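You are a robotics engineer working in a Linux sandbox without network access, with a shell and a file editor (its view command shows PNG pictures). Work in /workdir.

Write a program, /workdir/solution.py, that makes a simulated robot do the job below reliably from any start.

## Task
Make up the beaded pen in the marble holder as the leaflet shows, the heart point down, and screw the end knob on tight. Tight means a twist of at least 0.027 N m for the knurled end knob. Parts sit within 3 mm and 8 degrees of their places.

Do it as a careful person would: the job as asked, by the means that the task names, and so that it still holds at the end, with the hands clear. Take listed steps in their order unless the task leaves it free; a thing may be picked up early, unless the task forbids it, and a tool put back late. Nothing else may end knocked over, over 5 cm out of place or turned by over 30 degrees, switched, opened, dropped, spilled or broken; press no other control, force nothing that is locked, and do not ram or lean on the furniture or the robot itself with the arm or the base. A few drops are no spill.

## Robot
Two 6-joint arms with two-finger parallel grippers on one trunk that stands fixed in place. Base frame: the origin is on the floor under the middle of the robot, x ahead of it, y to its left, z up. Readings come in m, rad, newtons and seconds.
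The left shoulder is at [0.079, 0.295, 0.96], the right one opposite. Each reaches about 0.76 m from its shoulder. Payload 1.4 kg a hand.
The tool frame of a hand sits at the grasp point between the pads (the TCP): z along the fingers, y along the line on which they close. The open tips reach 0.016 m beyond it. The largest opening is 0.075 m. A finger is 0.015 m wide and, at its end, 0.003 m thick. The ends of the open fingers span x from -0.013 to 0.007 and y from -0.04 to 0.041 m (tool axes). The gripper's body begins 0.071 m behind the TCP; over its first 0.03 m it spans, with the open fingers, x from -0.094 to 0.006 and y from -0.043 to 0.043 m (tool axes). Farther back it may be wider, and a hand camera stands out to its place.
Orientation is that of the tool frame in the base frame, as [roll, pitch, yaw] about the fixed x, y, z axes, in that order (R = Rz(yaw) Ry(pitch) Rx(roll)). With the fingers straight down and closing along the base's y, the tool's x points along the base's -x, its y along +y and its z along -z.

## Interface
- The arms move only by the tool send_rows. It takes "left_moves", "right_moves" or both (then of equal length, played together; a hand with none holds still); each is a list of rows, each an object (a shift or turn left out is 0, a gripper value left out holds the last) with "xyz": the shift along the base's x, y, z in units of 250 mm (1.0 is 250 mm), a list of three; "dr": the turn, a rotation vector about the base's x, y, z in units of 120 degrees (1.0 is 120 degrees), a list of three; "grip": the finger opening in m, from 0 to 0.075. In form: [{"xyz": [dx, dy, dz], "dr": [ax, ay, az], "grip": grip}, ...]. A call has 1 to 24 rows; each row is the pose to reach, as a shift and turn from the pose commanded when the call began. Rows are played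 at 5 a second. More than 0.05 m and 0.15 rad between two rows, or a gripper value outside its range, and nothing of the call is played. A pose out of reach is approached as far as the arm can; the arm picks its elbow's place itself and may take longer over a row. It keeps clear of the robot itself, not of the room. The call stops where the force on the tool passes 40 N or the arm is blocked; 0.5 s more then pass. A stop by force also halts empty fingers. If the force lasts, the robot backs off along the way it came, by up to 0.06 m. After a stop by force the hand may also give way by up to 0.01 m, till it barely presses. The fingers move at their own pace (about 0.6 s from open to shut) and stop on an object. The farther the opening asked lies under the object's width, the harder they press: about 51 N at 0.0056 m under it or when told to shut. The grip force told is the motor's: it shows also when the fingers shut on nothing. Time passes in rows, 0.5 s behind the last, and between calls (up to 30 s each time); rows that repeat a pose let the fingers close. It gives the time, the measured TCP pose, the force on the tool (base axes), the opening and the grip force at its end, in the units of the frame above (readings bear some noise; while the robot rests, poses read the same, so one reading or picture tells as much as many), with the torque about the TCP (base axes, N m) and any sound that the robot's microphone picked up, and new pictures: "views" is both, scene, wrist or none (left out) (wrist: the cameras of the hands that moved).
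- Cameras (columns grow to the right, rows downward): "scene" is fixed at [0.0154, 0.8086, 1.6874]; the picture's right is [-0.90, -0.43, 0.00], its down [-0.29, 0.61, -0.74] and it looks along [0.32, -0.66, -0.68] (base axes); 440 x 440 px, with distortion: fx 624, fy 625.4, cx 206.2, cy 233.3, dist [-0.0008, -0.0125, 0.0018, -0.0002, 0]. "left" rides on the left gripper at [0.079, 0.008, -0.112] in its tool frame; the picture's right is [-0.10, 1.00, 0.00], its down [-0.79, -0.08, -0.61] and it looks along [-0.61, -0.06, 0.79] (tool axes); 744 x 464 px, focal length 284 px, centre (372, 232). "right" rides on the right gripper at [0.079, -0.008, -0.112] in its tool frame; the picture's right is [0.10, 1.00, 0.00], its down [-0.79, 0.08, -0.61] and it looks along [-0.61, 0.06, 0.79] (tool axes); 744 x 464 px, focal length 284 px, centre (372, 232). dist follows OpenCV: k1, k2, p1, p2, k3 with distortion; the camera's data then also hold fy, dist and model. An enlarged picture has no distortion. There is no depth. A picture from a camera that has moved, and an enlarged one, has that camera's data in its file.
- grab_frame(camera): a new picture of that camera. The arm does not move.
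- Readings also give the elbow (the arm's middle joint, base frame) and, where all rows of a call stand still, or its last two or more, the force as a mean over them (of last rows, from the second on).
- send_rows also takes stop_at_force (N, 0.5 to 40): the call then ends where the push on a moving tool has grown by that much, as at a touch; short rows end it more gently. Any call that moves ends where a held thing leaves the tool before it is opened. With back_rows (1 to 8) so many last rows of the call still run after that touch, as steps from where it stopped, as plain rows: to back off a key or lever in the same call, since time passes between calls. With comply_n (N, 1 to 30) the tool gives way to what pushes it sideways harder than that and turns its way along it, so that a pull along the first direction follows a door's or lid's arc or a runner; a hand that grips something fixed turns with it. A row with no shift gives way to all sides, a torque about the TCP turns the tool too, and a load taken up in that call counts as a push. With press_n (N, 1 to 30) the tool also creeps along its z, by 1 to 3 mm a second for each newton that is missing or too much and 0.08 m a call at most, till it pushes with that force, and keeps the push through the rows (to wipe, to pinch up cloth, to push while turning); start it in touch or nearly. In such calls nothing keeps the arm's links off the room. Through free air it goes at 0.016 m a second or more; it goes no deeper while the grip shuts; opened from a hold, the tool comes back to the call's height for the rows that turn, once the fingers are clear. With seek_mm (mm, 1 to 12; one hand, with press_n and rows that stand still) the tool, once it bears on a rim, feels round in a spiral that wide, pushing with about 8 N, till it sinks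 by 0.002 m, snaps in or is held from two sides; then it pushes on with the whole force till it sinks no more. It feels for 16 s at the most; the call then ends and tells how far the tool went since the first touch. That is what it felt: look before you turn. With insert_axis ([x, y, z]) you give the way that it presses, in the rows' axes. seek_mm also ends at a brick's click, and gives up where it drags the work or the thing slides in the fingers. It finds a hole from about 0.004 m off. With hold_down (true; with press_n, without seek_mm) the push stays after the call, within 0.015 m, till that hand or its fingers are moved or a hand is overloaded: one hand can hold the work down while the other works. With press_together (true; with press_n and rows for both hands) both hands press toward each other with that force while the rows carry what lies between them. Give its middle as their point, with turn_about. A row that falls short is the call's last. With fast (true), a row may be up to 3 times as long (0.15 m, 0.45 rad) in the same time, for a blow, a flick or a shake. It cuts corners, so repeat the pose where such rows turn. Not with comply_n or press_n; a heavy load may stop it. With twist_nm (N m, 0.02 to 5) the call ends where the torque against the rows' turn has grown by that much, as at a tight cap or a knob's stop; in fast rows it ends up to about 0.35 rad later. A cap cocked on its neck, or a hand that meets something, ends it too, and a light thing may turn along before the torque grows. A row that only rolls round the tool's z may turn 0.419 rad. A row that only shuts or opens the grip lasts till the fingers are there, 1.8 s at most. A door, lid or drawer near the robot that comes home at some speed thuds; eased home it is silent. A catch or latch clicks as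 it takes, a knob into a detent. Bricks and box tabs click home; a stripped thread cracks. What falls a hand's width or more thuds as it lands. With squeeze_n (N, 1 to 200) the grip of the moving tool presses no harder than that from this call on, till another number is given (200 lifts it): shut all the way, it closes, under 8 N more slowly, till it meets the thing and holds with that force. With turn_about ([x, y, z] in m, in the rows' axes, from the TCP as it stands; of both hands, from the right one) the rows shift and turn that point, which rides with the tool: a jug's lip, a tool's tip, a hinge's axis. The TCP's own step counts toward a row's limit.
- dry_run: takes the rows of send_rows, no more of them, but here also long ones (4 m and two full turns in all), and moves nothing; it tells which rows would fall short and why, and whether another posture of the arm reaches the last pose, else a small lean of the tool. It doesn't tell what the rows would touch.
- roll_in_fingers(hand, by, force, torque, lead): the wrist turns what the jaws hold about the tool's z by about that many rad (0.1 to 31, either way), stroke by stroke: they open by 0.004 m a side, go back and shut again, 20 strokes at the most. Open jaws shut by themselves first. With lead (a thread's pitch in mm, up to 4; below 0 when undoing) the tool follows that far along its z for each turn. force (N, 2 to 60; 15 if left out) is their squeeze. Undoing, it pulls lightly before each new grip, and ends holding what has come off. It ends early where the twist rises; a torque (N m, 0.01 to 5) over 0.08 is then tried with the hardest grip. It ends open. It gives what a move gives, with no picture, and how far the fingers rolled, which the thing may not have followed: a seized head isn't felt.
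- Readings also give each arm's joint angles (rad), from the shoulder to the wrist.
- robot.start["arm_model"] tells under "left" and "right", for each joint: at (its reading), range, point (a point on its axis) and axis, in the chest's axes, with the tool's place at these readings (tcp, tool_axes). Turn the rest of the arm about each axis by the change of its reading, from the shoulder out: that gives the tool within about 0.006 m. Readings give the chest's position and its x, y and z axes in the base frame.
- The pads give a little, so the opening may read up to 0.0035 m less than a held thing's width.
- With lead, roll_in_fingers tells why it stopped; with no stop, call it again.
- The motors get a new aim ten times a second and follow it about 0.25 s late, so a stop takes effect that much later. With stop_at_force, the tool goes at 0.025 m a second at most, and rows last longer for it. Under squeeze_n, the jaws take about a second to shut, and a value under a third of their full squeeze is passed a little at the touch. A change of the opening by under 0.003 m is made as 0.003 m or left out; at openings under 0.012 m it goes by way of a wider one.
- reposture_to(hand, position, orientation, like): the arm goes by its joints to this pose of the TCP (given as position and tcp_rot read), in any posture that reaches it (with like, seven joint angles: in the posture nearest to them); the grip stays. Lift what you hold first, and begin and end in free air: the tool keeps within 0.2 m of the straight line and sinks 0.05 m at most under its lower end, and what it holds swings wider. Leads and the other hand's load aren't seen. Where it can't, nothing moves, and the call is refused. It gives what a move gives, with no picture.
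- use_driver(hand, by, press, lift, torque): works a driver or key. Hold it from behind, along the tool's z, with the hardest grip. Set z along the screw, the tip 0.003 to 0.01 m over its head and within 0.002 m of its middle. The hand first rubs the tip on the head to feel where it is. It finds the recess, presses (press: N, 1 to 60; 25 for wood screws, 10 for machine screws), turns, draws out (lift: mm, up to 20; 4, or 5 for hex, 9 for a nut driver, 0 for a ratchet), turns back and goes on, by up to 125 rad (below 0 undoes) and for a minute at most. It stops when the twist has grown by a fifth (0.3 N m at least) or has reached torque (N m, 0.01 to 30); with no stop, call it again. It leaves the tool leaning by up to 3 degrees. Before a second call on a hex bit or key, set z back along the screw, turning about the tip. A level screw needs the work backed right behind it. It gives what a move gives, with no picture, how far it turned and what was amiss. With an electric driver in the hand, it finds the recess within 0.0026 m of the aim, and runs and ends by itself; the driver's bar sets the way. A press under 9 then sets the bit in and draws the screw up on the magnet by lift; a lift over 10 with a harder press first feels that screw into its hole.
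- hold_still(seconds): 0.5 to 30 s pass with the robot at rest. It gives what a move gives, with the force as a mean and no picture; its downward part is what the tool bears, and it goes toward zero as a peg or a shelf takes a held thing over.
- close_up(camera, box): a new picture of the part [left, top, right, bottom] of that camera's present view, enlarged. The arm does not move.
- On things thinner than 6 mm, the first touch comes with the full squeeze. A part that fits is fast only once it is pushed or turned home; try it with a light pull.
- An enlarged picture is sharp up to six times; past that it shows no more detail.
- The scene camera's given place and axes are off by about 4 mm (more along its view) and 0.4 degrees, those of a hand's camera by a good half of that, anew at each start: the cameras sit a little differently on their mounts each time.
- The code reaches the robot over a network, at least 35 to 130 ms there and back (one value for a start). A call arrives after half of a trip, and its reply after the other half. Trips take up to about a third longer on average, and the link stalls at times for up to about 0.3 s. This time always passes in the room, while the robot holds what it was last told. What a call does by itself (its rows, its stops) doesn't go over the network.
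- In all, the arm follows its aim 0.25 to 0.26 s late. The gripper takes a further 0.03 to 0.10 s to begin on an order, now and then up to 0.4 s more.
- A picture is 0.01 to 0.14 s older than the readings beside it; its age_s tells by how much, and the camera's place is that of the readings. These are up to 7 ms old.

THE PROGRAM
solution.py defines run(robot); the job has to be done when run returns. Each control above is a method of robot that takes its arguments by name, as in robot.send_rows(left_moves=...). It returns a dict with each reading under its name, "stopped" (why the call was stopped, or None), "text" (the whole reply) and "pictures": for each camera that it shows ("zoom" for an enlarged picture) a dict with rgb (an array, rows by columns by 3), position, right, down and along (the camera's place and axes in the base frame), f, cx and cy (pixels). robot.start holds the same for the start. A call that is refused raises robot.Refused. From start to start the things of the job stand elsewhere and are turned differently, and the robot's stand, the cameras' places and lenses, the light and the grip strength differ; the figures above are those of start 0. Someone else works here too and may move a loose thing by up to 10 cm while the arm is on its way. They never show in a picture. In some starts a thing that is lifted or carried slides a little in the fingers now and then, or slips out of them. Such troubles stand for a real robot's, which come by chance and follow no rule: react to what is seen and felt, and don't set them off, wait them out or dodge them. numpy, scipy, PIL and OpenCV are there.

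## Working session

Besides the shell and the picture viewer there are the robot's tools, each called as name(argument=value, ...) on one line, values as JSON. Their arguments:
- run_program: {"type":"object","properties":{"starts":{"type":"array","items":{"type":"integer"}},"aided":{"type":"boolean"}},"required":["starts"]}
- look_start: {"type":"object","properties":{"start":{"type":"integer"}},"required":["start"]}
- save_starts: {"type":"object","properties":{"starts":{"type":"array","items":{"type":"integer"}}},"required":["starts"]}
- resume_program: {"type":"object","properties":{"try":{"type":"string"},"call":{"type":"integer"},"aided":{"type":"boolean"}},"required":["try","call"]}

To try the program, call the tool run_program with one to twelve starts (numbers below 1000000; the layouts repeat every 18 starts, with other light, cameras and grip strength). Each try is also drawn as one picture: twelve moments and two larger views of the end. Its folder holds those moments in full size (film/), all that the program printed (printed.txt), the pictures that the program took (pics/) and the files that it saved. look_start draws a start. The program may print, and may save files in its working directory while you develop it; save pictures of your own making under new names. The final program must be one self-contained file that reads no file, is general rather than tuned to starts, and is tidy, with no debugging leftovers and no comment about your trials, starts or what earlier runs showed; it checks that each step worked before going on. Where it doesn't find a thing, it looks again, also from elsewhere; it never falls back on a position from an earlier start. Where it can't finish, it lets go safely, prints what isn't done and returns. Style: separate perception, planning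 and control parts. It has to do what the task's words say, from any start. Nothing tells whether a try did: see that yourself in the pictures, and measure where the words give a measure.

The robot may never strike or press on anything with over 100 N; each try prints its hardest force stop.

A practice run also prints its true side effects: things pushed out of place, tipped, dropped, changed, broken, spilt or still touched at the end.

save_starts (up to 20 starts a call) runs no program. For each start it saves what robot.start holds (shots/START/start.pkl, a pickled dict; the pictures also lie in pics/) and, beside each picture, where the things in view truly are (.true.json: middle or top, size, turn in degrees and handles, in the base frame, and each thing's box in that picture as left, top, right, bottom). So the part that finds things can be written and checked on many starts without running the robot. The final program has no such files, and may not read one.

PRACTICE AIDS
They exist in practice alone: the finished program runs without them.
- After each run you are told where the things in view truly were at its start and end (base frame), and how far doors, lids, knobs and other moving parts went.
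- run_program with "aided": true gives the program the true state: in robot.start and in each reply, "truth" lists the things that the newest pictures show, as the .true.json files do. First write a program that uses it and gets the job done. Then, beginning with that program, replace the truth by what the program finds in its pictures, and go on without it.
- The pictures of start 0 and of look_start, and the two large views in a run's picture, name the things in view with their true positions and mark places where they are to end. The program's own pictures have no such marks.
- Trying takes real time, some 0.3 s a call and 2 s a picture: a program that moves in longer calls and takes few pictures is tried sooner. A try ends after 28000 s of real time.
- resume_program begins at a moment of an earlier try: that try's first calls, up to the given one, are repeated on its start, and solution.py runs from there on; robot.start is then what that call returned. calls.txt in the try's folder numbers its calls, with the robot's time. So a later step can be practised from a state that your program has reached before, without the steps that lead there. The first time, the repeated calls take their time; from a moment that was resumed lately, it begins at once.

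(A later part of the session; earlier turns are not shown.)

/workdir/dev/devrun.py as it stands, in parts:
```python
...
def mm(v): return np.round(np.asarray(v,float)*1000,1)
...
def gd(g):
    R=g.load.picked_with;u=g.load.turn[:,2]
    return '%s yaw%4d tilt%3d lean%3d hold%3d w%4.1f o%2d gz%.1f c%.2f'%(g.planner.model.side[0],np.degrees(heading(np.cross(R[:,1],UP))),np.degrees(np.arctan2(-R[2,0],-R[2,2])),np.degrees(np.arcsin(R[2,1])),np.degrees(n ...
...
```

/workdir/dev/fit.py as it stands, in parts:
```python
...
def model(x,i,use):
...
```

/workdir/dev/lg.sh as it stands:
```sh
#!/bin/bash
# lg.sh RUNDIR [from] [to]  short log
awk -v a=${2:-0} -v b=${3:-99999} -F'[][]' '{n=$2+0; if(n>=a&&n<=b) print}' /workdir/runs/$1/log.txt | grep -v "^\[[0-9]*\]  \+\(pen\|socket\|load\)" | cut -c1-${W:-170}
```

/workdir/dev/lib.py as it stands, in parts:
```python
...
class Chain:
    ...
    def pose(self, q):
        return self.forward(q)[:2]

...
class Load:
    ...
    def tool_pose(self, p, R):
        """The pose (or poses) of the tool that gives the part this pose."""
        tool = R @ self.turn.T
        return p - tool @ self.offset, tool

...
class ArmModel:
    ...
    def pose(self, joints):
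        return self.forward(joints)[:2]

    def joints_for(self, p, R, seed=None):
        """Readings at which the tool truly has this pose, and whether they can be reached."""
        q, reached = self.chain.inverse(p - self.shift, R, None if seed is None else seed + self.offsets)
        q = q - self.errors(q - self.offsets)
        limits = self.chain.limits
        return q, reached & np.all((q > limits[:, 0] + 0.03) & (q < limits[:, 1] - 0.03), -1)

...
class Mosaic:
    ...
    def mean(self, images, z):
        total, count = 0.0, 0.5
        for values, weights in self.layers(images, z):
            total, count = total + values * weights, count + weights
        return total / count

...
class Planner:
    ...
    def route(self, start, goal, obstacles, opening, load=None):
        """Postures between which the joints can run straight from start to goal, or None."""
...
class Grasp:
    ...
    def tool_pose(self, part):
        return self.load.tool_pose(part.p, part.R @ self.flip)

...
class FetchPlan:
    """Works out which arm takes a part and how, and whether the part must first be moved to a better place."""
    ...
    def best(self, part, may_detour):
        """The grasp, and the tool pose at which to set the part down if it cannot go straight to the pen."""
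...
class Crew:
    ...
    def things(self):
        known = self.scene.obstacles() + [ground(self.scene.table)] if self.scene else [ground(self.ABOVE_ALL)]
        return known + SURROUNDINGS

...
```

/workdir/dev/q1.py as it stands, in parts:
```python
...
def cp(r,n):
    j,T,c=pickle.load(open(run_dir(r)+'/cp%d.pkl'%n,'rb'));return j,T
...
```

```bash
cd /workdir; cat src/50_control.py src/57_screw.py; cat dev/q1.py; cat dev/q6.py; ls runs/044_start88 | head -50
```

```text
# =============================================================================
# Control
# =============================================================================

ROW_SHIFT, ROW_TURN, ROWS_PER_CALL = 0.25, np.radians(120), 24
LEAST_GRIP = 0.8        # N; with less, there is nothing between the fingers


class JointLag:
    """Running estimate of how far each joint trails its aim: a droop, and friction against the motion."""

    def __init__(self):
        self.state = np.column_stack([np.zeros(6), np.array([3.0, 10.0, 8.0, 4.5, 5.5, 6.0]) * 1e-3])
        self.doubt = np.array([np.diag([0.005, 0.3 * friction]) ** 2 for friction in self.friction])

    @property
    def droop(self):
        return self.state[:, 0]

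    @property
    def friction(self):
        return self.state[:, 1]

    def learn(self, directions, lags, travel):
        """One Kalman step from a move through free air."""
        self.doubt += np.diag([0.0007 + 0.012 * min(travel, 0.6), 0.0002 + 0.003 * min(travel, 0.6)]) ** 2
        for j in np.flatnonzero(directions):
            slope, most = np.array([1.0, directions[j]]), max(0.015, 2 * np.sqrt(self.doubt[j, 0, 0]))
            gain = self.doubt[j] @ slope / (slope @ self.doubt[j] @ slope + 0.001 ** 2)
            self.state[j] += gain * np.clip(lags[j] - slope @ self.state[j], -most, most)
            self.doubt[j] -= np.outer(gain, slope @ self.doubt[j])
        self.state[:] = np.clip(self.state, [-0.07, 0.001], [0.07, 0.025])

    def forget(self):
        """After a stop the robot takes a new aim, which is only roughly where the arm is read to be."""
        self.doubt[:, 0, 0] = 0.015 ** 2


class Arm:
    """Moves one arm to true poses, making up for the friction and the play in its joints."""

    PLAY = np.array([2.5, 0.5, 0.0, 0.5, 1.8, 0.7]) * 1e-3      # rad by which a link trails its motor

    def __init__(self, robot, side):
        self.robot, self.side = robot, side
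        self.model = ArmModel(robot.start, side)
        self.planner = Planner(self.model)
        self.joints = self.model.chain.rest.copy()
        self.read(robot.start)
        self.aim = self.motors.copy()
        self.lag = JointLag()
        self.partner = self.load = None

    def read(self, reply):
        """Take in the readings; the tool's pose refines the coarsely given joint angles."""
        q = np.array(reply[self.side + "_joint angles"])[MOVING_JOINTS]
        p, R, jacobian = self.model.chain.jacobian(q)
        turned = Rotation.from_euler("xyz", reply[self.side + "_tcp_rot"]).as_matrix()
        slopes = np.vstack([np.eye(6), 6 * jacobian[:3], jacobian[3:]])
        misses = np.r_[np.zeros(6), 6 * (reply[self.side + "_position"] - p), rotvec(turned @ R.T)]
        self.motors = q + np.linalg.lstsq(slopes, misses, rcond=None)[0]
        self.joints = np.clip(self.joints, self.motors - self.PLAY, self.motors + self.PLAY)
        self.opening, self.grip_force = reply[self.side + "_grip_width"], reply[self.side + "_gripper_force"]

    @property
    def pose(self):
        return self.model.pose(self.joints)

    def rows_for(self, aims):
        """Rows that lead the commanded pose through the joint aims."""
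        from_p, from_R = self.model.chain.pose(self.aim)
        return [{"xyz": ((p - from_p) / ROW_SHIFT).tolist(), "dr": (rotvec(R @ from_R.T) / ROW_TURN).tolist()}
                for p, R in zip(*self.model.chain.pose(aims))]

    def subdivided(self, aims):
        """The aims, with more in between where a row would be too long."""
        path = np.vstack([self.aim, aims])
        p, R = self.model.chain.pose(path)
        counts = np.maximum(norm(np.diff(p, axis=0)) / 0.043, norm(rotvec(R[1:] @ np.swapaxes(R[:-1], 1, 2))) / 0.135)
        return np.vstack([np.linspace(a, b, 2 + int(count))[1:] for a, b, count in zip(path, path[1:], counts)])

    def send(self, aims, grip=None, **options):
        """Play joint aims, one a row, and a finger opening. Tells whether the twist that was asked for ended the move."""
        aims = self.subdivided(aims)
        while len(aims):
            batch, aims = aims[:ROWS_PER_CALL], aims[ROWS_PER_CALL:]
            rows = self.rows_for(batch)
            if grip is not None:
                rows[0]["grip"] = float(grip)
            reply = self.robot.send_rows(**{self.side + "_moves": rows}, **options)
            self.read(reply)
            self.partner.read(reply)
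            fell_short = "out of reach" in reply["text"]
            self.aim, stopped = batch[-1], reply["stopped"] or "out of reach" * fell_short
            if stopped:
                self.aim = self.motors + fell_short * self.lag.droop
                self.lag.forget()
            self.feel_load()
            if "torque grew" in stopped:
                return True
            if "left the tool" in stopped and self.load:        # it has only shifted between the pads
                rest = np.vstack([batch[1 + norm(batch - self.aim).argmin():], aims])
                aims = self.subdivided(rest) if len(rest) else rest
            elif stopped:
                raise Setback(f"the {self.side} arm did not get through: {stopped}")
        return False

    def feel_load(self):
        if self.load and (self.opening < 0.5 * self.load.width or self.grip_force < LEAST_GRIP):
            kind, self.load = self.load.kind, None
            raise Setback(f"the {kind.name} has slipped out of the fingers")
        if self.load:
            self.load.felt_as(self.opening)

    def follow(self, path, free=True, **options):
        """Run through joint vectors, leading each joint by its friction, and come to rest gently and without strain.

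        A move through free air also teaches how much the arm droops here.
        """
        lead, aims, at = np.zeros(6), [self.aim], self.joints
        for q in path:
            moving = np.abs(q - at) > 0.0008
            lead, at = np.where(moving, np.sign(q - at), lead), np.where(moving, q, at)
            aims.append(np.where(lead, q + self.lag.droop + lead * (self.lag.friction + self.PLAY), self.aim))
        last, before = aims[-1], self.motors
        creep = last - np.outer(0.6 ** np.arange(6), np.clip(last - aims[-2], -0.012, 0.012)) * 0.6
        twisted = self.send([*aims[1:-1], *creep, last, last - 0.7 * lead * self.lag.friction], **options)
        if free:
            self.lag.learn(lead, last - self.motors, np.abs(self.motors - before).max())
        return twisted

    def slopes(self, point, joints=None):
        """How each joint shifts a point that rides with the tool."""
        _, _, points, axes = self.model.forward(self.joints if joints is None else joints)
        return np.cross(axes, point - points)

    def raised(self, joints, by):
        """The posture with the tool higher by that much, through the shoulder alone."""
        return joints + np.eye(6)[SHOULDER] * by / self.slopes(self.model.pose(joints)[0], joints)[SHOULDER, 2]

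    def landing(self, point, target):
        """By how much a point of the tool would miss the target if the shoulder sank, and a wrist that would mend it."""
        slopes, joints = self.slopes(point), self.joints.copy()
        miss = norm(point + slopes[SHOULDER] * (target - point)[2] / slopes[SHOULDER, 2] - target)
        joints[WRIST] += np.linalg.solve(slopes[WRIST + [SHOULDER]].T, target - point)[:2]
        return miss, joints

    def dip(self, by):
        """Lower the tool slowly by the shoulder alone, so that the other joints' friction plays no part."""
        self.follow(np.linspace(self.joints, self.raised(self.joints, -by), 2 + int(abs(by) / 0.002))[1:], free=False)

    def swing_to(self, target):
        """Run the joints straight to a posture, easing in and out."""
        p, R = self.model.pose(np.linspace(self.joints, target, 12))
        length = norm(np.diff(p, axis=0)).max() * 11
        angle = norm(rotvec(R[1:] @ np.swapaxes(R[:-1], 1, 2))).max() * 11
        count = int(np.ceil(max(length / 0.035, angle / 0.11, 1e-3)))
        shares = np.r_[0.4, np.ones(count - 1), 0.45, 0.15] if count > 2 else np.ones(count)
        self.follow(self.joints + (np.cumsum(shares) / shares.sum())[:, None] * (target - self.joints))

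    def move(self, p, R, step=0.02, pivot=(0, 0, 0), **options):
        """Carry the tool to a pose, with the pivot (a point in its frame) going straight."""
        at, turned = self.pose
        start, end, swing = at + turned @ pivot, p + R @ pivot, rotvec(R @ turned.T)
        count = int(np.ceil(max(norm(end - start) / step, norm(swing) / 0.1, 1e-3)))
        shares = np.arange(1, count + 1)[:, None] / count
        turns = rot(shares * swing) @ turned
        path, reached = self.model.joints_for(start + shares * (end - start) - turns @ pivot, turns, self.joints)
        if not reached.all():
            raise Setback(f"the {self.side} arm cannot reach there")
        return self.follow(path, **options)

    def settle(self, p, R, tolerance=0.0007, tries=4):
        """Go to a pose through free air, and correct what it is missed by."""
        for _ in range(tries):
            at, turned = self.pose
            if norm(at - p) < tolerance and norm(rotvec(turned @ R.T)) < 0.015:
                break
            self.move(p, R)

    def shift(self, by, **options):
        p, R = self.pose
        self.move(p + by, R, **options)

    def open(self, opening):
        """Set the fingers apart, which lets go of any load."""
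        self.load = None
        if abs(opening - self.opening) > 0.002:
            self.send([self.aim] * 4, min(opening, FULL_OPENING))

    def shut(self, squeeze):
        """Close the fingers till they rest on something or on each other."""
        self.send([self.aim] * 7, 0.0, squeeze_n=squeeze)
        for _ in range(4):
            before = self.opening
            self.send([self.aim] * 2)
            if before - self.opening < 0.0004:
                break

    def pinch(self, opening):
        """Close the fingers to an opening in small steps, which is gentler on a soft part than shutting them."""
        for step in np.arange(opening, self.opening - 0.002, 0.0031)[::-1]:
            with contextlib.suppress(Setback):      # a part that bounces between the fingers is reported as lost
                self.send([self.aim] * 2, step, squeeze_n=200)
        self.send([self.aim] * 3, opening)

    def view(self, picture=None):
        view = View(self.model, self.joints, self.opening, picture, (*self.partner.pose, self.partner.opening))
        view.loads = [arm.load.part(*arm.pose) for arm in (self, self.partner) if arm.load]
        return view

    def look(self):
        """A whole picture of the hand's camera."""
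        return self.view(self.robot.grab_frame(camera=self.side)["pictures"][self.side])

    def zoom(self, points, margin=0.0):
        """An enlarged picture that takes in the given points, with a margin in metres around them."""
        whole = self.view()
        points = np.atleast_2d(points)
        pixels = whole.project(points)
        extent = np.ptp(pixels, axis=0) + 2 * margin * whole.f / max(whole.depth(points).min(), 0.05)
        size = whole.size * np.clip(np.max(extent / whole.size), 1 / 6, 1)
        corner = np.clip((pixels.min(0) + pixels.max(0) - size) / 2, 0, whole.size - size)
        box = np.round(np.r_[corner, corner + size]).astype(int).tolist()
        return self.view(self.robot.close_up(camera=self.side, box=box)["pictures"]["zoom"])
class Screwing:
    """Turns the knob home in strokes, with the hand swinging round the pen.

    The joints' friction can pass for a twist. So the knob is first run down its whole thread, with pads that are
    light enough to slip on it at the end, and only then pulled tight by the twist that is felt.
    """

    THREAD = 6.3 * 2 * np.pi            # a little more than the knob can turn
    PLAY = np.radians(3)                # of each stroke, lost in the socket and the pads
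    SQUEEZE, FIRM_SQUEEZE = 16, 22      # N; harder pads would wring the barrel round in its socket
    TIGHT, FIRM = 0.03, 0.04            # N m
    SEATED = 0.0175                     # at most, between the middles of the knob and the last bead
    OPENING = 0.03

    def __init__(self, crew):
        self.crew, self.turned = crew, 0.0
        self.arm = self.first = self.last = self.pad = self.height = None

    def plan(self):
        """Choose the hand and its swing."""
        plans = [(*plan_strokes(arm.planner, self.crew.scene, arm.partner.planner.parked_obstacle), arm)
                 for arm in self.crew.arms]
        cost, turns, self.pad, self.arm = min(plans, key=lambda plan: plan[0])
        if np.isinf(cost):
            raise Setback("no hand can swing round the knob")
        self.first, self.last, self.height = turns[0], turns[-1], seat_of(KNOB, len(BEADS))

    def pose(self, R, lift=0.0):
        """The tool pose with the pads about the knob."""
        return self.crew.scene.pen.at(self.height + KNOB.grips[0][2]) + lift * UP - R @ self.pad, R

    def look(self, lift=0.0):
        """Locate the pen from both ends of the swing. Tells whether the knob is down on the beads."""
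        scene, views = self.crew.scene, []
        for R in (self.last, self.first):
            self.arm.move(*self.pose(R, lift), pivot=self.pad)
            views.append(self.arm.zoom([scene.pen.at(-0.02), scene.pen.at(self.height)], 0.014))
        scene.pen, views = locate_pen(views, scene.pen, len(BEADS), Part(KNOB, scene.pen.at(self.height)), slack=0.0003)
        scene.holder = scene.pen.at(MOUTH_LEVEL)
        knob = height_on_pen(views, scene.pen, KNOB, self.height)
        bead = height_on_pen(views, scene.pen, BEADS[-1], seat_of(BEADS[-1], len(BEADS) - 1))
        if knob is None or bead is None:
            raise Setback("the knob does not show over the beads")
        self.height = knob
        return knob - bead < self.SEATED

    def stroke(self, R, squeeze, **options):
        """Take the knob, swing to that rotation while setting the pen upright, and let go. Tells whether it resisted."""
        arm, scene = self.arm, self.crew.scene
        arm.move(*self.pose(self.first), pivot=self.pad)
        arm.settle(*self.pose(self.first), tolerance=0.0012, tries=3)
        arm.shut(squeeze)
        if not 0.010 < arm.opening < 0.0155:
            raise Setback("the fingers have missed the knob")
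        scene.pen = standing_pen(scene.holder)
        resisted = arm.move(*self.pose(R), pivot=self.pad, free=False, **options)
        arm.open(self.OPENING)
        return resisted

    def run(self):
        self.plan()
        self.crew.park(self.arm.partner)
        self.arm.open(self.OPENING)
        self.crew.travel(self.arm, *self.pose(self.last, STANDOFF))
        self.look(0.03)
        self.run_down()
        self.pull_tight()
        self.set_upright()

    def run_down(self):
        swing = norm(rotvec(self.last @ self.first.T)) - self.PLAY
        for count in range(1, 1 + int(np.ceil((self.THREAD - self.turned) / swing))):
            self.stroke(self.last, KNOB.squeeze)
            self.turned += swing
            if count % 6 == 0:
                self.look()

    def pull_tight(self):
        """Go on till the knob has stood the twist twice running and is seen to be down; then pull it up firmly."""
        stood = 0
        for count in range(1, 19):
            stood = stood + 1 if self.stroke(self.last, self.SQUEEZE, twist_nm=self.TIGHT) else 0
            if (stood >= 2 or count % 6 == 0) and self.look() and stood >= 2:
                self.stroke(self.last, self.FIRM_SQUEEZE, twist_nm=self.FIRM)
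                return
        raise Setback("the knob does not come tight")

    def set_upright(self):
        for _ in range(4):
            self.look()
            if angle_between(self.crew.scene.pen.axis, UP) < np.radians(0.9):
                return
            self.stroke(self.first, KNOB.squeeze)
from rec import *
def cp(r,n):
    j,T,c=pickle.load(open(run_dir(r)+'/cp%d.pkl'%n,'rb'));return j,T
def why(s,P,part,holds,n=8):
    support=s.support(part);sunk=(support.top if support else s.table)-part.foot
    obs=s.obstacles(without=(part,support))
    print('obstacles',[(i,type(b).__name__,mm(np.atleast_2d(b.corners).mean(0)[:2]).astype(int).tolist(),int(mm(b.top-s.table))) if isinstance(b,Block) else (i,'wall',mm(b.middle).tolist(),b.normal.round(2).tolist()) for i,b in enumerate(obs)])
    for pl in P:
        G=candidate_grasps(pl,part,list(holds),part.foot);rows=[]
        for g in G:
            p,R=g.tool_pose(part);q,st=pl.postures(p+(sunk+np.array([0,.012,.04]))[:,None]*UP,R)
            if np.isfinite(st.max()):
                gaps=[pl.gap(q,[b],g.opening).min() for b in obs]
                rows.append((min(gaps),int(np.argmin(gaps)),gd(g),round(st.max(),2)))
        rows.sort(key=lambda r:-r[0]);print(len(G),len(rows))
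        for r in rows[:n]: print('  %.1f'%(1000*r[0]),*r[1:])
if __name__=='__main__':
    j,T=cp('40.45',63);s=j.scene;P=j.crew.planners
    part=[p for p in s.parts if p.kind is PURPLE][0];print(pd(part),mm(s.holder),mm(s.table))
    why(s,P,part,list(loose_holds(part)))
    print(T['leaflet'],T['bead board'])
from q1 import *
j,T=cp('41.66',92);s=j.scene;P=j.crew.planners
print([(p.kind.name,mm(p.p).tolist(),p.identified) for p in s.parts])
part=[p for p in s.parts if p.kind is PURPLE][0]
s.parts.remove(part);part=Part(PURPLE,np.array([.6274,.0741,.7341]),np.eye(3),True);s.parts.append(part)
why(s,P,part,list(holds_for_pen(part)),3)
print(T['leaflet'])
c
calls.txt
cp106.pkl
cp123.pkl
cp148.pkl
cp162.pkl
cp208.pkl
cp265.pkl
cp315.pkl
cp363.pkl
cp388.pkl
cp408.pkl
cp460.pkl
cp487.pkl
cp516.pkl
cp561.pkl
cp608.pkl
cp651.pkl
cp69.pkl
cp702.pkl
cp751.pkl
cp771.pkl
cp85.pkl
film
film.png
log.txt
pics
printed.txt
sends.pkl
solution.py
v
```

```bash
cd /workdir; sed -n 310,360p src/60_job.py; cat dev/rec.py | head -70; cat > dev/q9.py <<'E'
from q1 import *
j,T=cp('44.88',516);s=j.scene;P=j.crew.planners;c=j.crew
print([(p.kind.name,mm(p.p).tolist(),p.identified) for p in s.parts], mm(s.holder))
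print(T['leaflet'])
for a in c.arms: print(a.side,a.joints.round(2),mm(a.pose[0]),a.opening)
part=[p for p in s.parts if p.kind is KNOB and p.identified][0]
g,spot=FetchPlan(P,s,5).best(part,True)
print(gd(g),g.cost,spot)
arm=c.arms[1];p,R=g.tool_pose(part)
goal,ok=arm.model.joints_for(p+STANDOFF*UP,R);print(goal.round(2),ok)
obs=c.things()+[c.arms[0].planner.parked_obstacle]
for i,b in enumerate(obs): print(i,type(b).__name__,mm(np.atleast_2d(b.corners).mean(0)[:2]).astype(int).tolist() if isinstance(b,Block) else '', mm(arm.planner.gap(goal,[b],g.opening)))
print(arm.planner.route(arm.planner.parked,goal,obs,g.opening))
E
cd dev; OMP_NUM_THREADS=1 python3 q9.py
```

```text
            worker.dip(self.line_up(worker, turn) + 0.008)
            across, along = self.measure(worker)
            if across < 0.002 and along > -0.004:
                worker.dip(0.006)
                across, along = self.measure(worker)
            if across < 0.003 and along < -0.004:
                travel = target_of(self.scene, load.kind, self.beads_on)[1] - load.overhang
                worker.move(*self.pose_over(worker, turn, -travel), step=0.005, free=False)
                return
            worker.dip(along - HOVER)
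        raise Setback(f"the {load.kind.name} does not go onto the rod")

    def start_knob(self, worker, turn):
        """Set the knob on the rod and give it a first turn."""
        self.screwing.turned = 0.0
        for _ in range(4):
            along, standing = self.line_up(worker, turn), self.scene.pen
            try:
                worker.dip(along + 0.004)
                if self.thread_holds(worker, standing):
                    self.scene.pen = standing
                    worker.move(*self.pose_over(worker, spin(-FIRST_TURN) @ turn, -0.001), step=0.002,
                                pivot=worker.load.offset, free=False)
                    return
            except Setback:
                if worker.load:         # taking the knob away might draw the pen out of the holder
                    self.let_go(worker)
                raise
        raise Setback("the knob does not go onto the rod")

    def thread_holds(self, worker, standing):
        """Pull lightly at the knob, till it comes away or lifts the pen a little."""
        for lift in (0.010, 0.005, 0.005):
            worker.dip(-lift)
            if self.measure(worker)[1] > 0.003:
                return False
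            if self.scene.pen.p[2] > standing.p[2] + 0.003:
                break
        return True

    def tighten(self):
        if not self.tight:
            self.placed, self.unconfirmed = len(ORDER) - 1, True        # after a setback the knob is looked for again
            self.screwing.run()
            self.placed, self.unconfirmed, self.tight = len(ORDER), False, True


def run(robot):
    Job(robot).run()
from devrun import *
import glob
def run_dir(r): return '/workdir/runs/%03d_start%s'%(int(r.split('.')[0]),r.split('.')[1]) if '.' in str(r) else glob.glob('/workdir/runs/%03d_*'%int(r))[0]
def fill(d,v):
    for dd in [d]+sorted(glob.glob('/workdir/runs/*_'+d.split('_')[-1]),reverse=True):
        f=dd+'/v/%d.png'%v.n
        if os.path.exists(f) and dd<=d: v.rgb=cv2.imread(f)[...,::-1].copy();return v
def view(r,n):
    d=run_dir(r);v,T=pickle.load(open(d+'/v/%d.pkl'%n,'rb'));return fill(d,v),T
def call(r,n,name):
    d=run_dir(r);f=sorted(glob.glob(d+'/c/%d_%s_*.pkl'%(n,name)),key=lambda f:int(f.split('_')[-1][:-4]))[0]
    V,a,k,T=pickle.load(open(f,'rb'));V=[fill(d,v) for v in V]
    if name=='locate_load' and int(os.path.basename(d)[:3])<38:
        key=(d,V[0].model.side)
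        if key not in OWN and a[0].kind is not BARREL: OWN[key]=(fit_fingers(V[0],V[0].hands[0]).views[0].place-V[0].place)@V[0].axes*[1,1,0]
        if key in OWN: V[0]=V[0].displaced(V[0].axes@OWN[key])
    return V,a,k,T
OWN={}
def calls(r,name):
    return sorted({int(os.path.basename(f).split('_')[0]) for f in glob.glob(run_dir(r)+'/c/*_%s_*.pkl'%name)})
def over(v,items,like=None):
    im=None
    for pieces,p,R in items: im=draw(v,pieces,p,R,im=im,like=like)
    if im is None: im=v.rgb[...,::-1].copy()
    im=up(im);cv2.putText(im,str(v.n),(4,14),0,0.5,(0,255,255));return im
if __name__=='__main__':
    r=sys.argv[1];ims=[]
    for a in sys.argv[2:]:
        n,name=(a.split(':')+['view'])[:2];n=int(n)
        if name=='view': ims.append(over(view(r,n)[0],[]));continue
        if name=='load':
            V,a,k,T=call(r,n,'locate_load');p,V=locate_load(V,*a);ims+=[over(v,[(p.kind.pieces,p.p,p.R)]) for v in V]
        if name=='pen':
            V,a,k,T=call(r,n,'locate_pen');p,V=locate_pen(V,*a,**k);ims+=[over(v,[(pen_pieces(a[1]),p.p,p.R)]) for v in V]
        if name in('id','re'):
            V,a,k,T=call(r,n,'identify' if name=='id' else 'relocate');p=(identify if name=='id' else relocate)(V,*a) or a[0];ims+=[over(v,[(p.kind.pieces,p.p,p.R)]) for v in (V if name=='id' else V[-1:])]
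    sheet(ims,scale=float(os.environ.get('S',1)),cols=int(os.environ.get('C',2)))
[('end knob', [594.1, 27.8, 739.2], True)] [543.5  91.2 776.9]
[{'name': 'leaflet', 'centre': [0.698, 0.102, 0.883], 'size': [0.42, 0.145, 0.287], 'yaw': -89.0, 'tilt': 0, 'foot_top_z': [0.74, 1.027]}, {'name': 'leaflet', 'centre': [0.703, -0.35, 0.883], 'size': [0.42, 0.145, 0.287], 'yaw': -90.0, 'tilt': 0, 'foot_top_z': [0.74, 1.027]}]
left [ 0.4  0.7  1.1  0.8  1.5 -0. ] [548.1  91.3 954. ] 0.0362
right [ 0.4  0.2  1.9 -0.2  1.4 -0. ] [539.2 -79.4 992.3] 0.0208
r yaw  74 tilt 50 lean  0 hold 50 w14.0 o26 gz12.6 c0.76 0.7626816491577207 None
[ 0.4  1.2  0.9  0.4  0.9 -0.7] True
0 Wall  24.5
1 Block [429, 309] 40.0
2 Block [487, -61] 40.0
3 Block [514, -107] 40.0
4 Block [458, -107] 40.0
5 Block [515, -61] 40.0
6 Block [459, -61] 40.0
7 Block [515, -15] 40.0
8 Block [459, -15] 40.0
9 Block [491, -222] 40.0
10 Block [447, -224] 40.0
11 Block [508, -183] 24.8
12 Block [594, 27] 25.4
13 Block [543, 91] 22.3
14 Block [547, 90] 20.9
15 Block [0, 0] 40.0
16 Block [0, 0] 40.0
17 Wall  40.0
18 Wall  40.0
19 OtherArm  40.0
None
```

View /workdir/runs/044_start88/film.png

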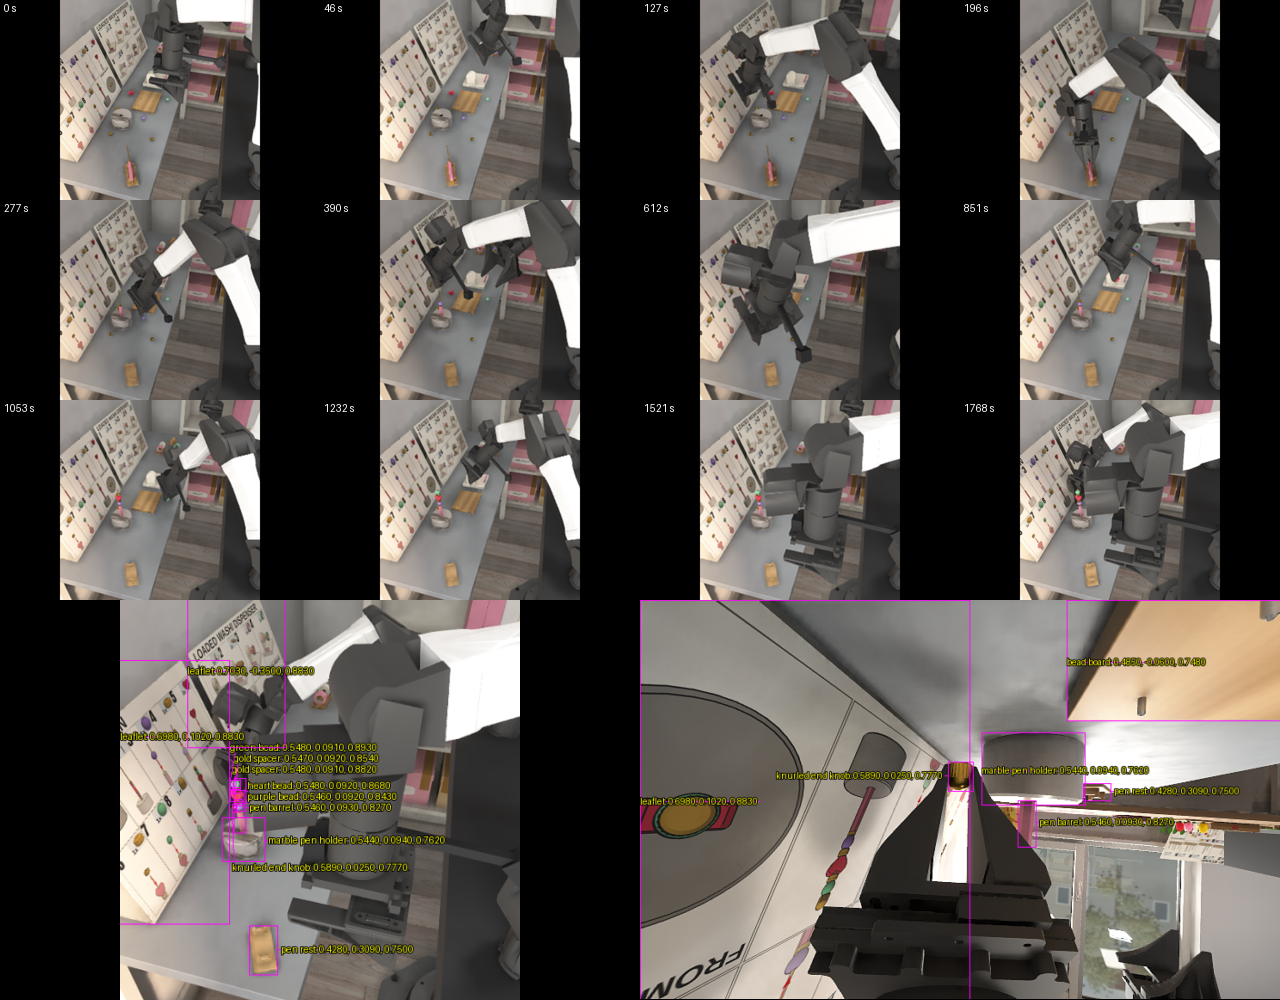

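```bash
cd /workdir; W=220 dev/lg.sh 044_start91 | grep -v "=>\|landing\|dip" | tail -42; ls runs/044_start91/*.pkl
```

```text
[146] identify [144, 146] end knob [ 584. -120. 737.] -> gold spacer [ 583.6 -118.5 738.2] ax[0. 0.] yaw0 T-off [ 2.6 3.5 -5.8] yaw -163 tilt 0 [0.94, 0.88]
[146] PICK gold spacer r yaw -29 tilt 45 lean 0 hold 45 w14 o26 gz15.2 c0.47
[153]  relocate [144, 146, 153] [-1.1 -2.1 0.4] gold spacer [ 582.5 -120.6 738.6] ax[ 0. -0.] yaw0 T-off [ 1.5 1.4 -5.4] yaw -163 tilt 0 [0.95, 0.87, 0.98]
[160]  shut 9 13.3 at [ 577.5 -115.8 750.5]
[161] picked opening 13.3
[161] ---- step 2 real 339s cpu 48s
[168]  watcher dist 333.4 elev 17.3 az diff -67.6 worker yaw 39.6
[189]  height gold spacer 27.5 expected 27.0 [0.93, 0.89]
[190] ---- step 3 real 379s cpu 55s
[197] identify [195, 197] heart bead [390. 268. 747.] -> heart bead [392.8 269.7 745.9] ax[0. 0.] yaw49 T-off [ 1.8 3.7 -4.1] yaw -131 tilt 0 [1, 0.99]
[197] PICK heart bead l yaw 48 tilt 25 lean 0 hold 25 w11 o23 gz10 c0.16
[202]  relocate [195, 197, 202] None None [1, 0.98, 0]
[202] SETBACK the heart bead is not where it lay
[235] scene table 735.0 holder [520. 102. 779.] pen True walls 1 blocks 11 [('gre', 418, 166, 742), ('hea', 380, 354, 742), ('hea', 448, -238, 757), ('end', 596, 58, 742), ('end', 378, -6, 742)]
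[240] ---- step 3 real 465s cpu 68s
[245] identify [243, 245] heart bead [380. 354. 742.] -> heart bead [377.9 353.4 747.8] axlying 48/-90 yaw138 T-off [ 0.9 3.4 -2.2] yaw 139 tilt 180 [0.97, 0.97]
[245] SETBACK there is no way to take the heart bead
[279] scene table 735.0 holder [520. 102. 779.] pen True walls 1 blocks 11 [('gre', 416, 166, 742), ('hea', 378, 356, 742), ('hea', 448, -238, 757), ('end', 594, 58, 742), ('end', 378, -6, 742)]
[284] ---- step 3 real 538s cpu 81s
[289] identify [287, 289] heart bead [378. 356. 742.] -> heart bead [378.1 354.9 746. ] axlying 48/-90 yaw138 T-off [ 1.1 4.9 -4. ] yaw 139 tilt 180 [0.98, 0.96]
[289] SETBACK there is no way to take the heart bead
[321] scene table 735.0 holder [520. 102. 779.] pen True walls 1 blocks 11 [('gre', 418, 166, 742), ('hea', 380, 354, 742), ('hea', 448, -238, 757), ('end', 594, 56, 742), ('end', 378, -6, 742)]
[326] ---- step 3 real 621s cpu 96s
[331] identify [329, 331] heart bead [380. 354. 742.] -> heart bead [377.5 354.4 747. ] axlying 48/-90 yaw138 T-off [ 0.5 4.4 -3. ] yaw 139 tilt 180 [0.96, 0.98]
[331] SETBACK there is no way to take the heart bead
[365] scene table 735.0 holder [520. 102. 779.] pen True walls 1 blocks 11 [('gre', 418, 166, 742), ('hea', 382, 352, 742), ('hea', 448, -238, 757), ('end', 600, 58, 737), ('end', 378, -6, 742)]
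[370] ---- step 3 real 698s cpu 109s
[376] identify [373, 376] heart bead [382. 352. 742.] -> heart bead [377.7 355.2 746.9] axlying 48/-90 yaw138 T-off [ 0.7 5.2 -3.1] yaw 139 tilt 180 [0.96, 1]
[376] SETBACK there is no way to take the heart bead
[410] scene table 735.0 holder [520. 102. 779.] pen True walls 1 blocks 11 [('gre', 418, 166, 742), ('hea', 380, 354, 742), ('hea', 448, -236, 757), ('end', 596, 58, 742), ('end', 378, -6, 742)]
[415] ---- step 3 real 753s cpu 122s
[420] identify [418, 420] heart bead [380. 354. 742.] -> heart bead [378.2 355. 745.8] axlying 48/-90 yaw138 T-off [ 1.2 5. -4.2] yaw 139 tilt 180 [0.99, 0.89]
[420] SETBACK there is no way to take the heart bead
[454] scene table 735.0 holder [520. 102. 779.] pen True walls 1 blocks 11 [('gre', 418, 166, 742), ('hea', 380, 354, 742), ('hea', 448, -238, 757), ('end', 596, 58, 742), ('end', 378, -6, 742)]
[459] ---- step 3 real 802s cpu 134s
[465] identify [462, 465] heart bead [380. 354. 742.] -> heart bead [377.9 354.2 747.2] axlying 48/-90 yaw138 T-off [ 0.9 4.2 -2.8] yaw 139 tilt 180 [0.96, 0.99]
[465] SETBACK there is no way to take the heart bead
[497] scene table 735.0 holder [518. 102. 779.] pen True walls 1 blocks 11 [('gre', 416, 166, 742), ('hea', 380, 354, 742), ('hea', 448, -238, 757), ('end', 594, 58, 742), ('end', 378, -6, 742)]
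[502] ---- step 3 real 853s cpu 148s
[507] identify [504, 507] heart bead [380. 354. 742.] -> heart bead [378. 353.5 746.3] axlying 48/-90 yaw138 T-off [ 1.  3.5 -3.7] yaw 139 tilt 180 [1, 0.96]
[507] SETBACK there is no way to take the heart bead
[508] END real 866s cpu 155s
runs/044_start91/cp116.pkl
runs/044_start91/cp140.pkl
runs/044_start91/cp161.pkl
runs/044_start91/cp190.pkl
runs/044_start91/cp240.pkl
runs/044_start91/cp284.pkl
runs/044_start91/cp326.pkl
runs/044_start91/cp370.pkl
runs/044_start91/cp415.pkl
runs/044_start91/cp459.pkl
runs/044_start91/cp502.pkl
runs/044_start91/cp61.pkl
runs/044_start91/cp77.pkl
runs/044_start91/cp94.pkl
runs/044_start91/sends.pkl
```

View /workdir/runs/044_start91/film.png

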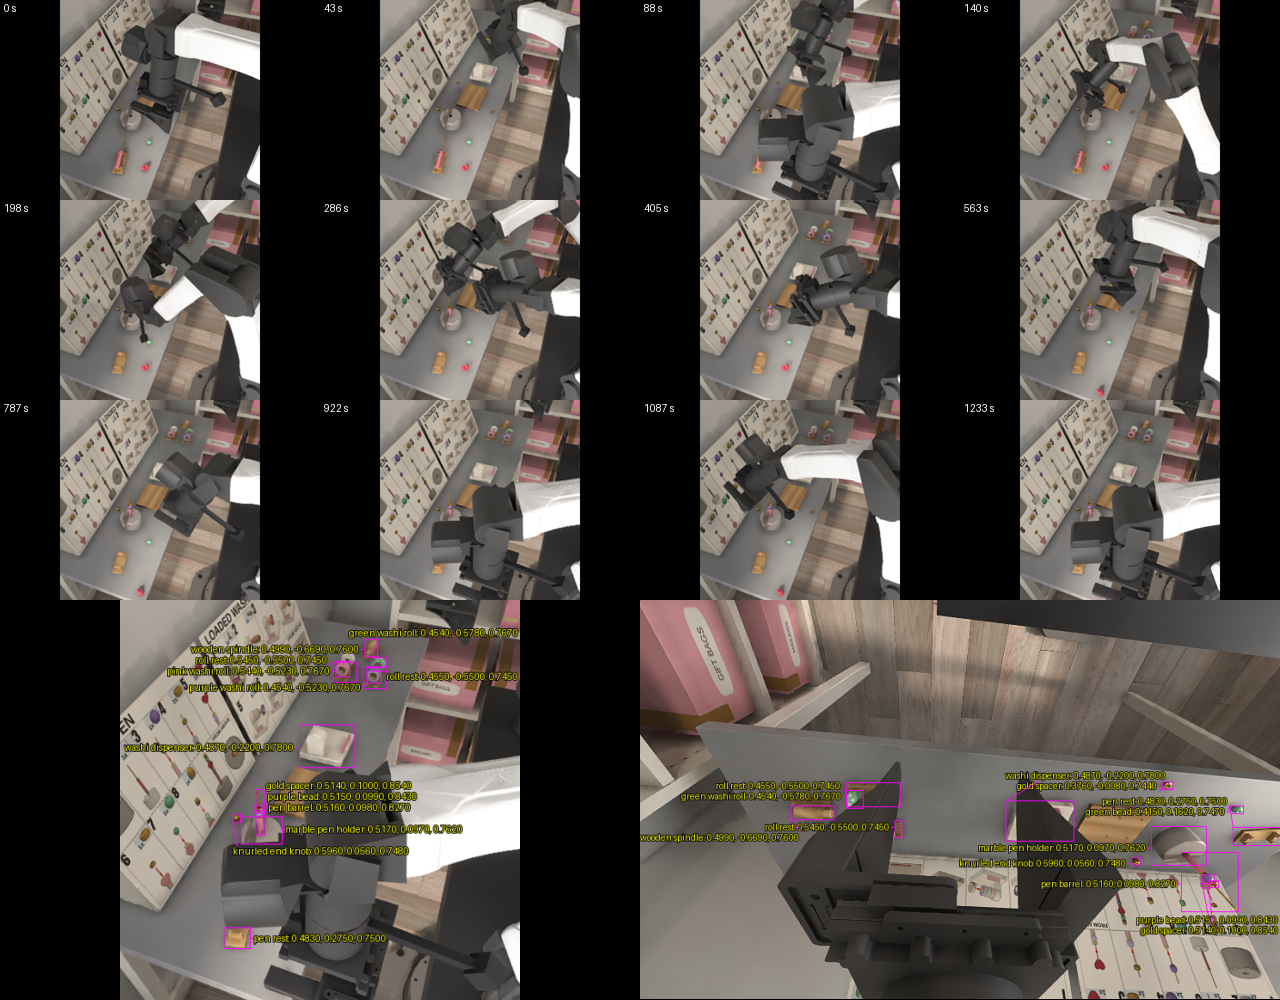

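```bash
cd /workdir; export OMP_NUM_THREADS=1; S=0.55 C=3 python3 dev/rec.py 44.91 197:id 202 245:id 243; cat src/15_shapes.py; sed -n 190,204p runs/044_start91/calls.txt | cut -c1-250
```

```text
# =============================================================================
# Shapes of the parts, the hand and the things around them
# =============================================================================


def turned_solid(profile, sides=48):
    """Points on a solid of revolution about z, from (radius, z) pairs in mm."""
    ring = level(np.arange(sides) * 2 * np.pi / sides)
    return np.vstack([radius * ring + z * UP for radius, z in profile]) / 1000


def dome(radius, base, rise, angles):
    return [(radius * np.cos(a), base + rise * np.sin(a)) for a in np.radians(angles)]


def heart_lobe(sign):
    """One convex half of the heart, whose faces look along y."""
    rim = np.array([(0, -10), (4.5, -10), (9.3, -5.0), (12.3, -0.5), (13, 3.5), (12.3, 6.8), (9.8, 9.3),
                    (6.3, 10), (2.8, 8.9), (0, 6.3)])
    face = rim + (rim[:, :1] > 0) * unit((5, 1) - rim) * 1.0
    return np.array([(sign * x, side * y, z) for outline, y in ((rim, 4.3), (face, 5.5))
                     for x, z in outline for side in (1, -1)]) / 1000


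def barrel_pieces(foot=-64, rod_foot=9):
    """The barrel's six-sided body, collar and rod; foot and rod_foot tell in mm where they begin to show."""
    body = turned_solid([(4.6 if foot == -64 else 5.77, foot), (5.77, foot + 2), (5.77, 5)], 6)[:, [1, 0, 2]]
    return (("pink", body), ("gold", turned_solid([(5.5, 5), (5.5, 9)], 24)),
            ("gold", turned_solid([(1.3, rod_foot), (1.3, 78.4), (0.7, 79)], 16)))


def all_round(width, height=0.0):
    return tuple((angle, width, height, 0.0) for angle in range(0, 360, 15))


@dataclass(frozen=True, eq=False)
class Kind:
    """A sort of part. Its frame has z along the bore, pointing up in the finished pen."""

    name: str
    pieces: tuple           # convex pieces of its outline, as (colour, points)
    height: float
    squeeze: float          # N
    grips: tuple            # (hand's heading in degrees, width between the pads, height on the part, drawback)
    rests: tuple            # ways to lie, as (turn from upright, degrees of yaw after which it looks the same)
    tilts: tuple = tuple(range(-30, 80, 5))     # degrees by which a hand may lean against the bore
    reversible: bool = False
    soft: bool = False

    @property
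    def colour(self):
        return self.pieces[0][0]

    @property
    def points(self):
        return np.vstack([points for _, points in self.pieces])

    @property
    def is_ball(self):
        return self.pieces[0][1] is BALL


UPRIGHT, ON_SIDE = (0, 0, 0), (0, np.pi / 2, 0)
BALL = turned_solid(dome(8, 0, 8, np.linspace(-61, 61, 15)))
PURPLE = Kind("purple bead", (("purple", BALL),), 0.014, 3, all_round(0.016), ((UPRIGHT, 0),),
              reversible=True, soft=True)
GREEN = replace(PURPLE, name="green bead", pieces=(("green", BALL),))
SPACER = Kind("gold spacer", (("gold", turned_solid([(3.3, -4), (6.85, -2.3), (6.85, 2.3), (3.3, 4)])),),
              0.008, 9, all_round(0.014), ((UPRIGHT, 0), (ON_SIDE, 180)), reversible=True)
HEART = Kind("heart bead", (("red", heart_lobe(1)), ("red", heart_lobe(-1))), 0.020, 3,
             ((0, 0.011, 0.0, 0.0), (180, 0.011, 0.0, 0.0), (90, 0.026, 0.0035, 0.6), (270, 0.026, 0.0035, 0.6)),
             ((UPRIGHT, 180), ((np.pi / 2, 0, 0), 360), ((0, 0.88, 0), 360), ((np.pi, 0, 0), 180)), soft=True)
KNOB = Kind("end knob", (("gold", turned_solid([(6.3, -8), (6.9, -7.4)] + dome(6.9, 1.5, 6.5, range(0, 90, 11)))),),
            0.016, 9, all_round(0.014, -0.003), ((UPRIGHT, 0), (ON_SIDE, 360)))
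BARREL = Kind("pen barrel", barrel_pieces() + (("gold", turned_solid([(0.6, -79), (4.0, -64)], 24)),), 0.158, 25,
              tuple((angle, 0.010 if angle % 60 else 0.0115, -0.031, 0.0) for angle in range(0, 360, 30)),
              ((ON_SIDE, 360),), tilts=(60, 65, 70))
BEADS = (PURPLE, SPACER, HEART, SPACER, GREEN)      # from the collar up, as the leaflet shows them

PINK_MIDDLE, COLLAR_TOP, ROD_TOP = -0.0295, 0.009, 0.079     # in the barrel's frame
HOLDER_RADIUS, HOLDER_HEIGHT, SOCKET_DEPTH = 0.040, 0.044, 0.036
MOUTH_LEVEL, KNOB_SEAT = SOCKET_DEPTH - ROD_TOP, 0.083      # likewise, once the pen stands in the holder
HOLDER = turned_solid([(42, 2), (42, -44)])         # about the socket's mouth, a little enlarged


def stack_top(count):
    """Height in the barrel's frame up to which so many beads fill the rod."""
    return COLLAR_TOP + sum(kind.height for kind in BEADS[:count])


def seat_of(kind, count):
    """Height in the barrel's frame at which a part's middle comes to rest over so many beads."""
    return KNOB_SEAT + 0.002 if kind is KNOB else stack_top(count) + kind.height / 2


def pen_pieces(count):
    """What shows of the pen in the holder with so many beads on. The heart spins freely, so it only hides things."""
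    pieces = barrel_pieces(1000 * MOUTH_LEVEL, 1000 * stack_top(count))
    for k, kind in enumerate(BEADS[:count]):
        colour, points = (None, turned_solid([(6, -10), (13, 0), (13, 10)], 16)) if kind is HEART else kind.pieces[0]
        pieces += ((colour, points + (stack_top(k) + kind.height / 2) * UP),)
    return pieces


PAD_DEPTHS = (0.010, 0.011, 0.012, 0.013, 0.0138, 0.0145, 0.0152)      # along the tool's z, where the pads may hold


def hand_pieces(opening):
    """The fingers and the body of a hand, as convex point sets in its tool frame."""
    def slab(stations):
        return np.array([(x, y, z) for z, back, front, inner, outer in stations
                         for x in (back, front) for y in (inner, outer)]) / 1000

    stations = [(17, -5, 7, 0, 3), (-3, -23, 7, 0, 7), (-33, -50, 7, 0, 22), (-52, -94, 7, 0, 28)]
    finger = [slab(pair) for pair in zip(stations, stations[1:])]
    fingers = [(piece + [0, opening / 2, 0]) * [1, side, 1] for side in (1, -1) for piece in finger]
    rail = slab([(-56, -94, 7, -46, 46), (-88, -94, 7, -46, 46)])
    motor = turned_solid([(31, -88), (31, -200)], 8) + [-0.044, 0, 0]
    return fingers + [rail, motor]


def finger_ends(opening):
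    """The outline of the two fingers' ends in the tool frame."""
    stations = [(16.3, -4.8, 4.8, 2.0), (15.1, -7.1, 6, 2.2), (-25, -43, 6, 10.3)]
    finger = np.array([(x, y + 0.3 + 500 * opening, z) for z, back, front, thickness in stations
                       for x in (back, front) for y in (0, thickness)]) / 1000
    return tuple(("dark", finger * [1, side, 1]) for side in (1, -1))


def fingertips(opening):
    return np.array([(x, side * (opening / 2 + 0.003), 0.017) for x in (-0.005, 0.007) for side in (1, -1)])
190 396.7 s send_rows
191 399.4 s send_rows
192 404.8 s send_rows
193 406.6 s send_rows
194 410.8 s send_rows
195 410.9 s close_up
196 414.5 s send_rows
197 414.6 s close_up
198 421.3 s send_rows
199 426.8 s send_rows
200 427.8 s send_rows
201 429.9 s send_rows
202 430.0 s close_up
203 432.6 s send_rows
204 437.0 s send_rows
```

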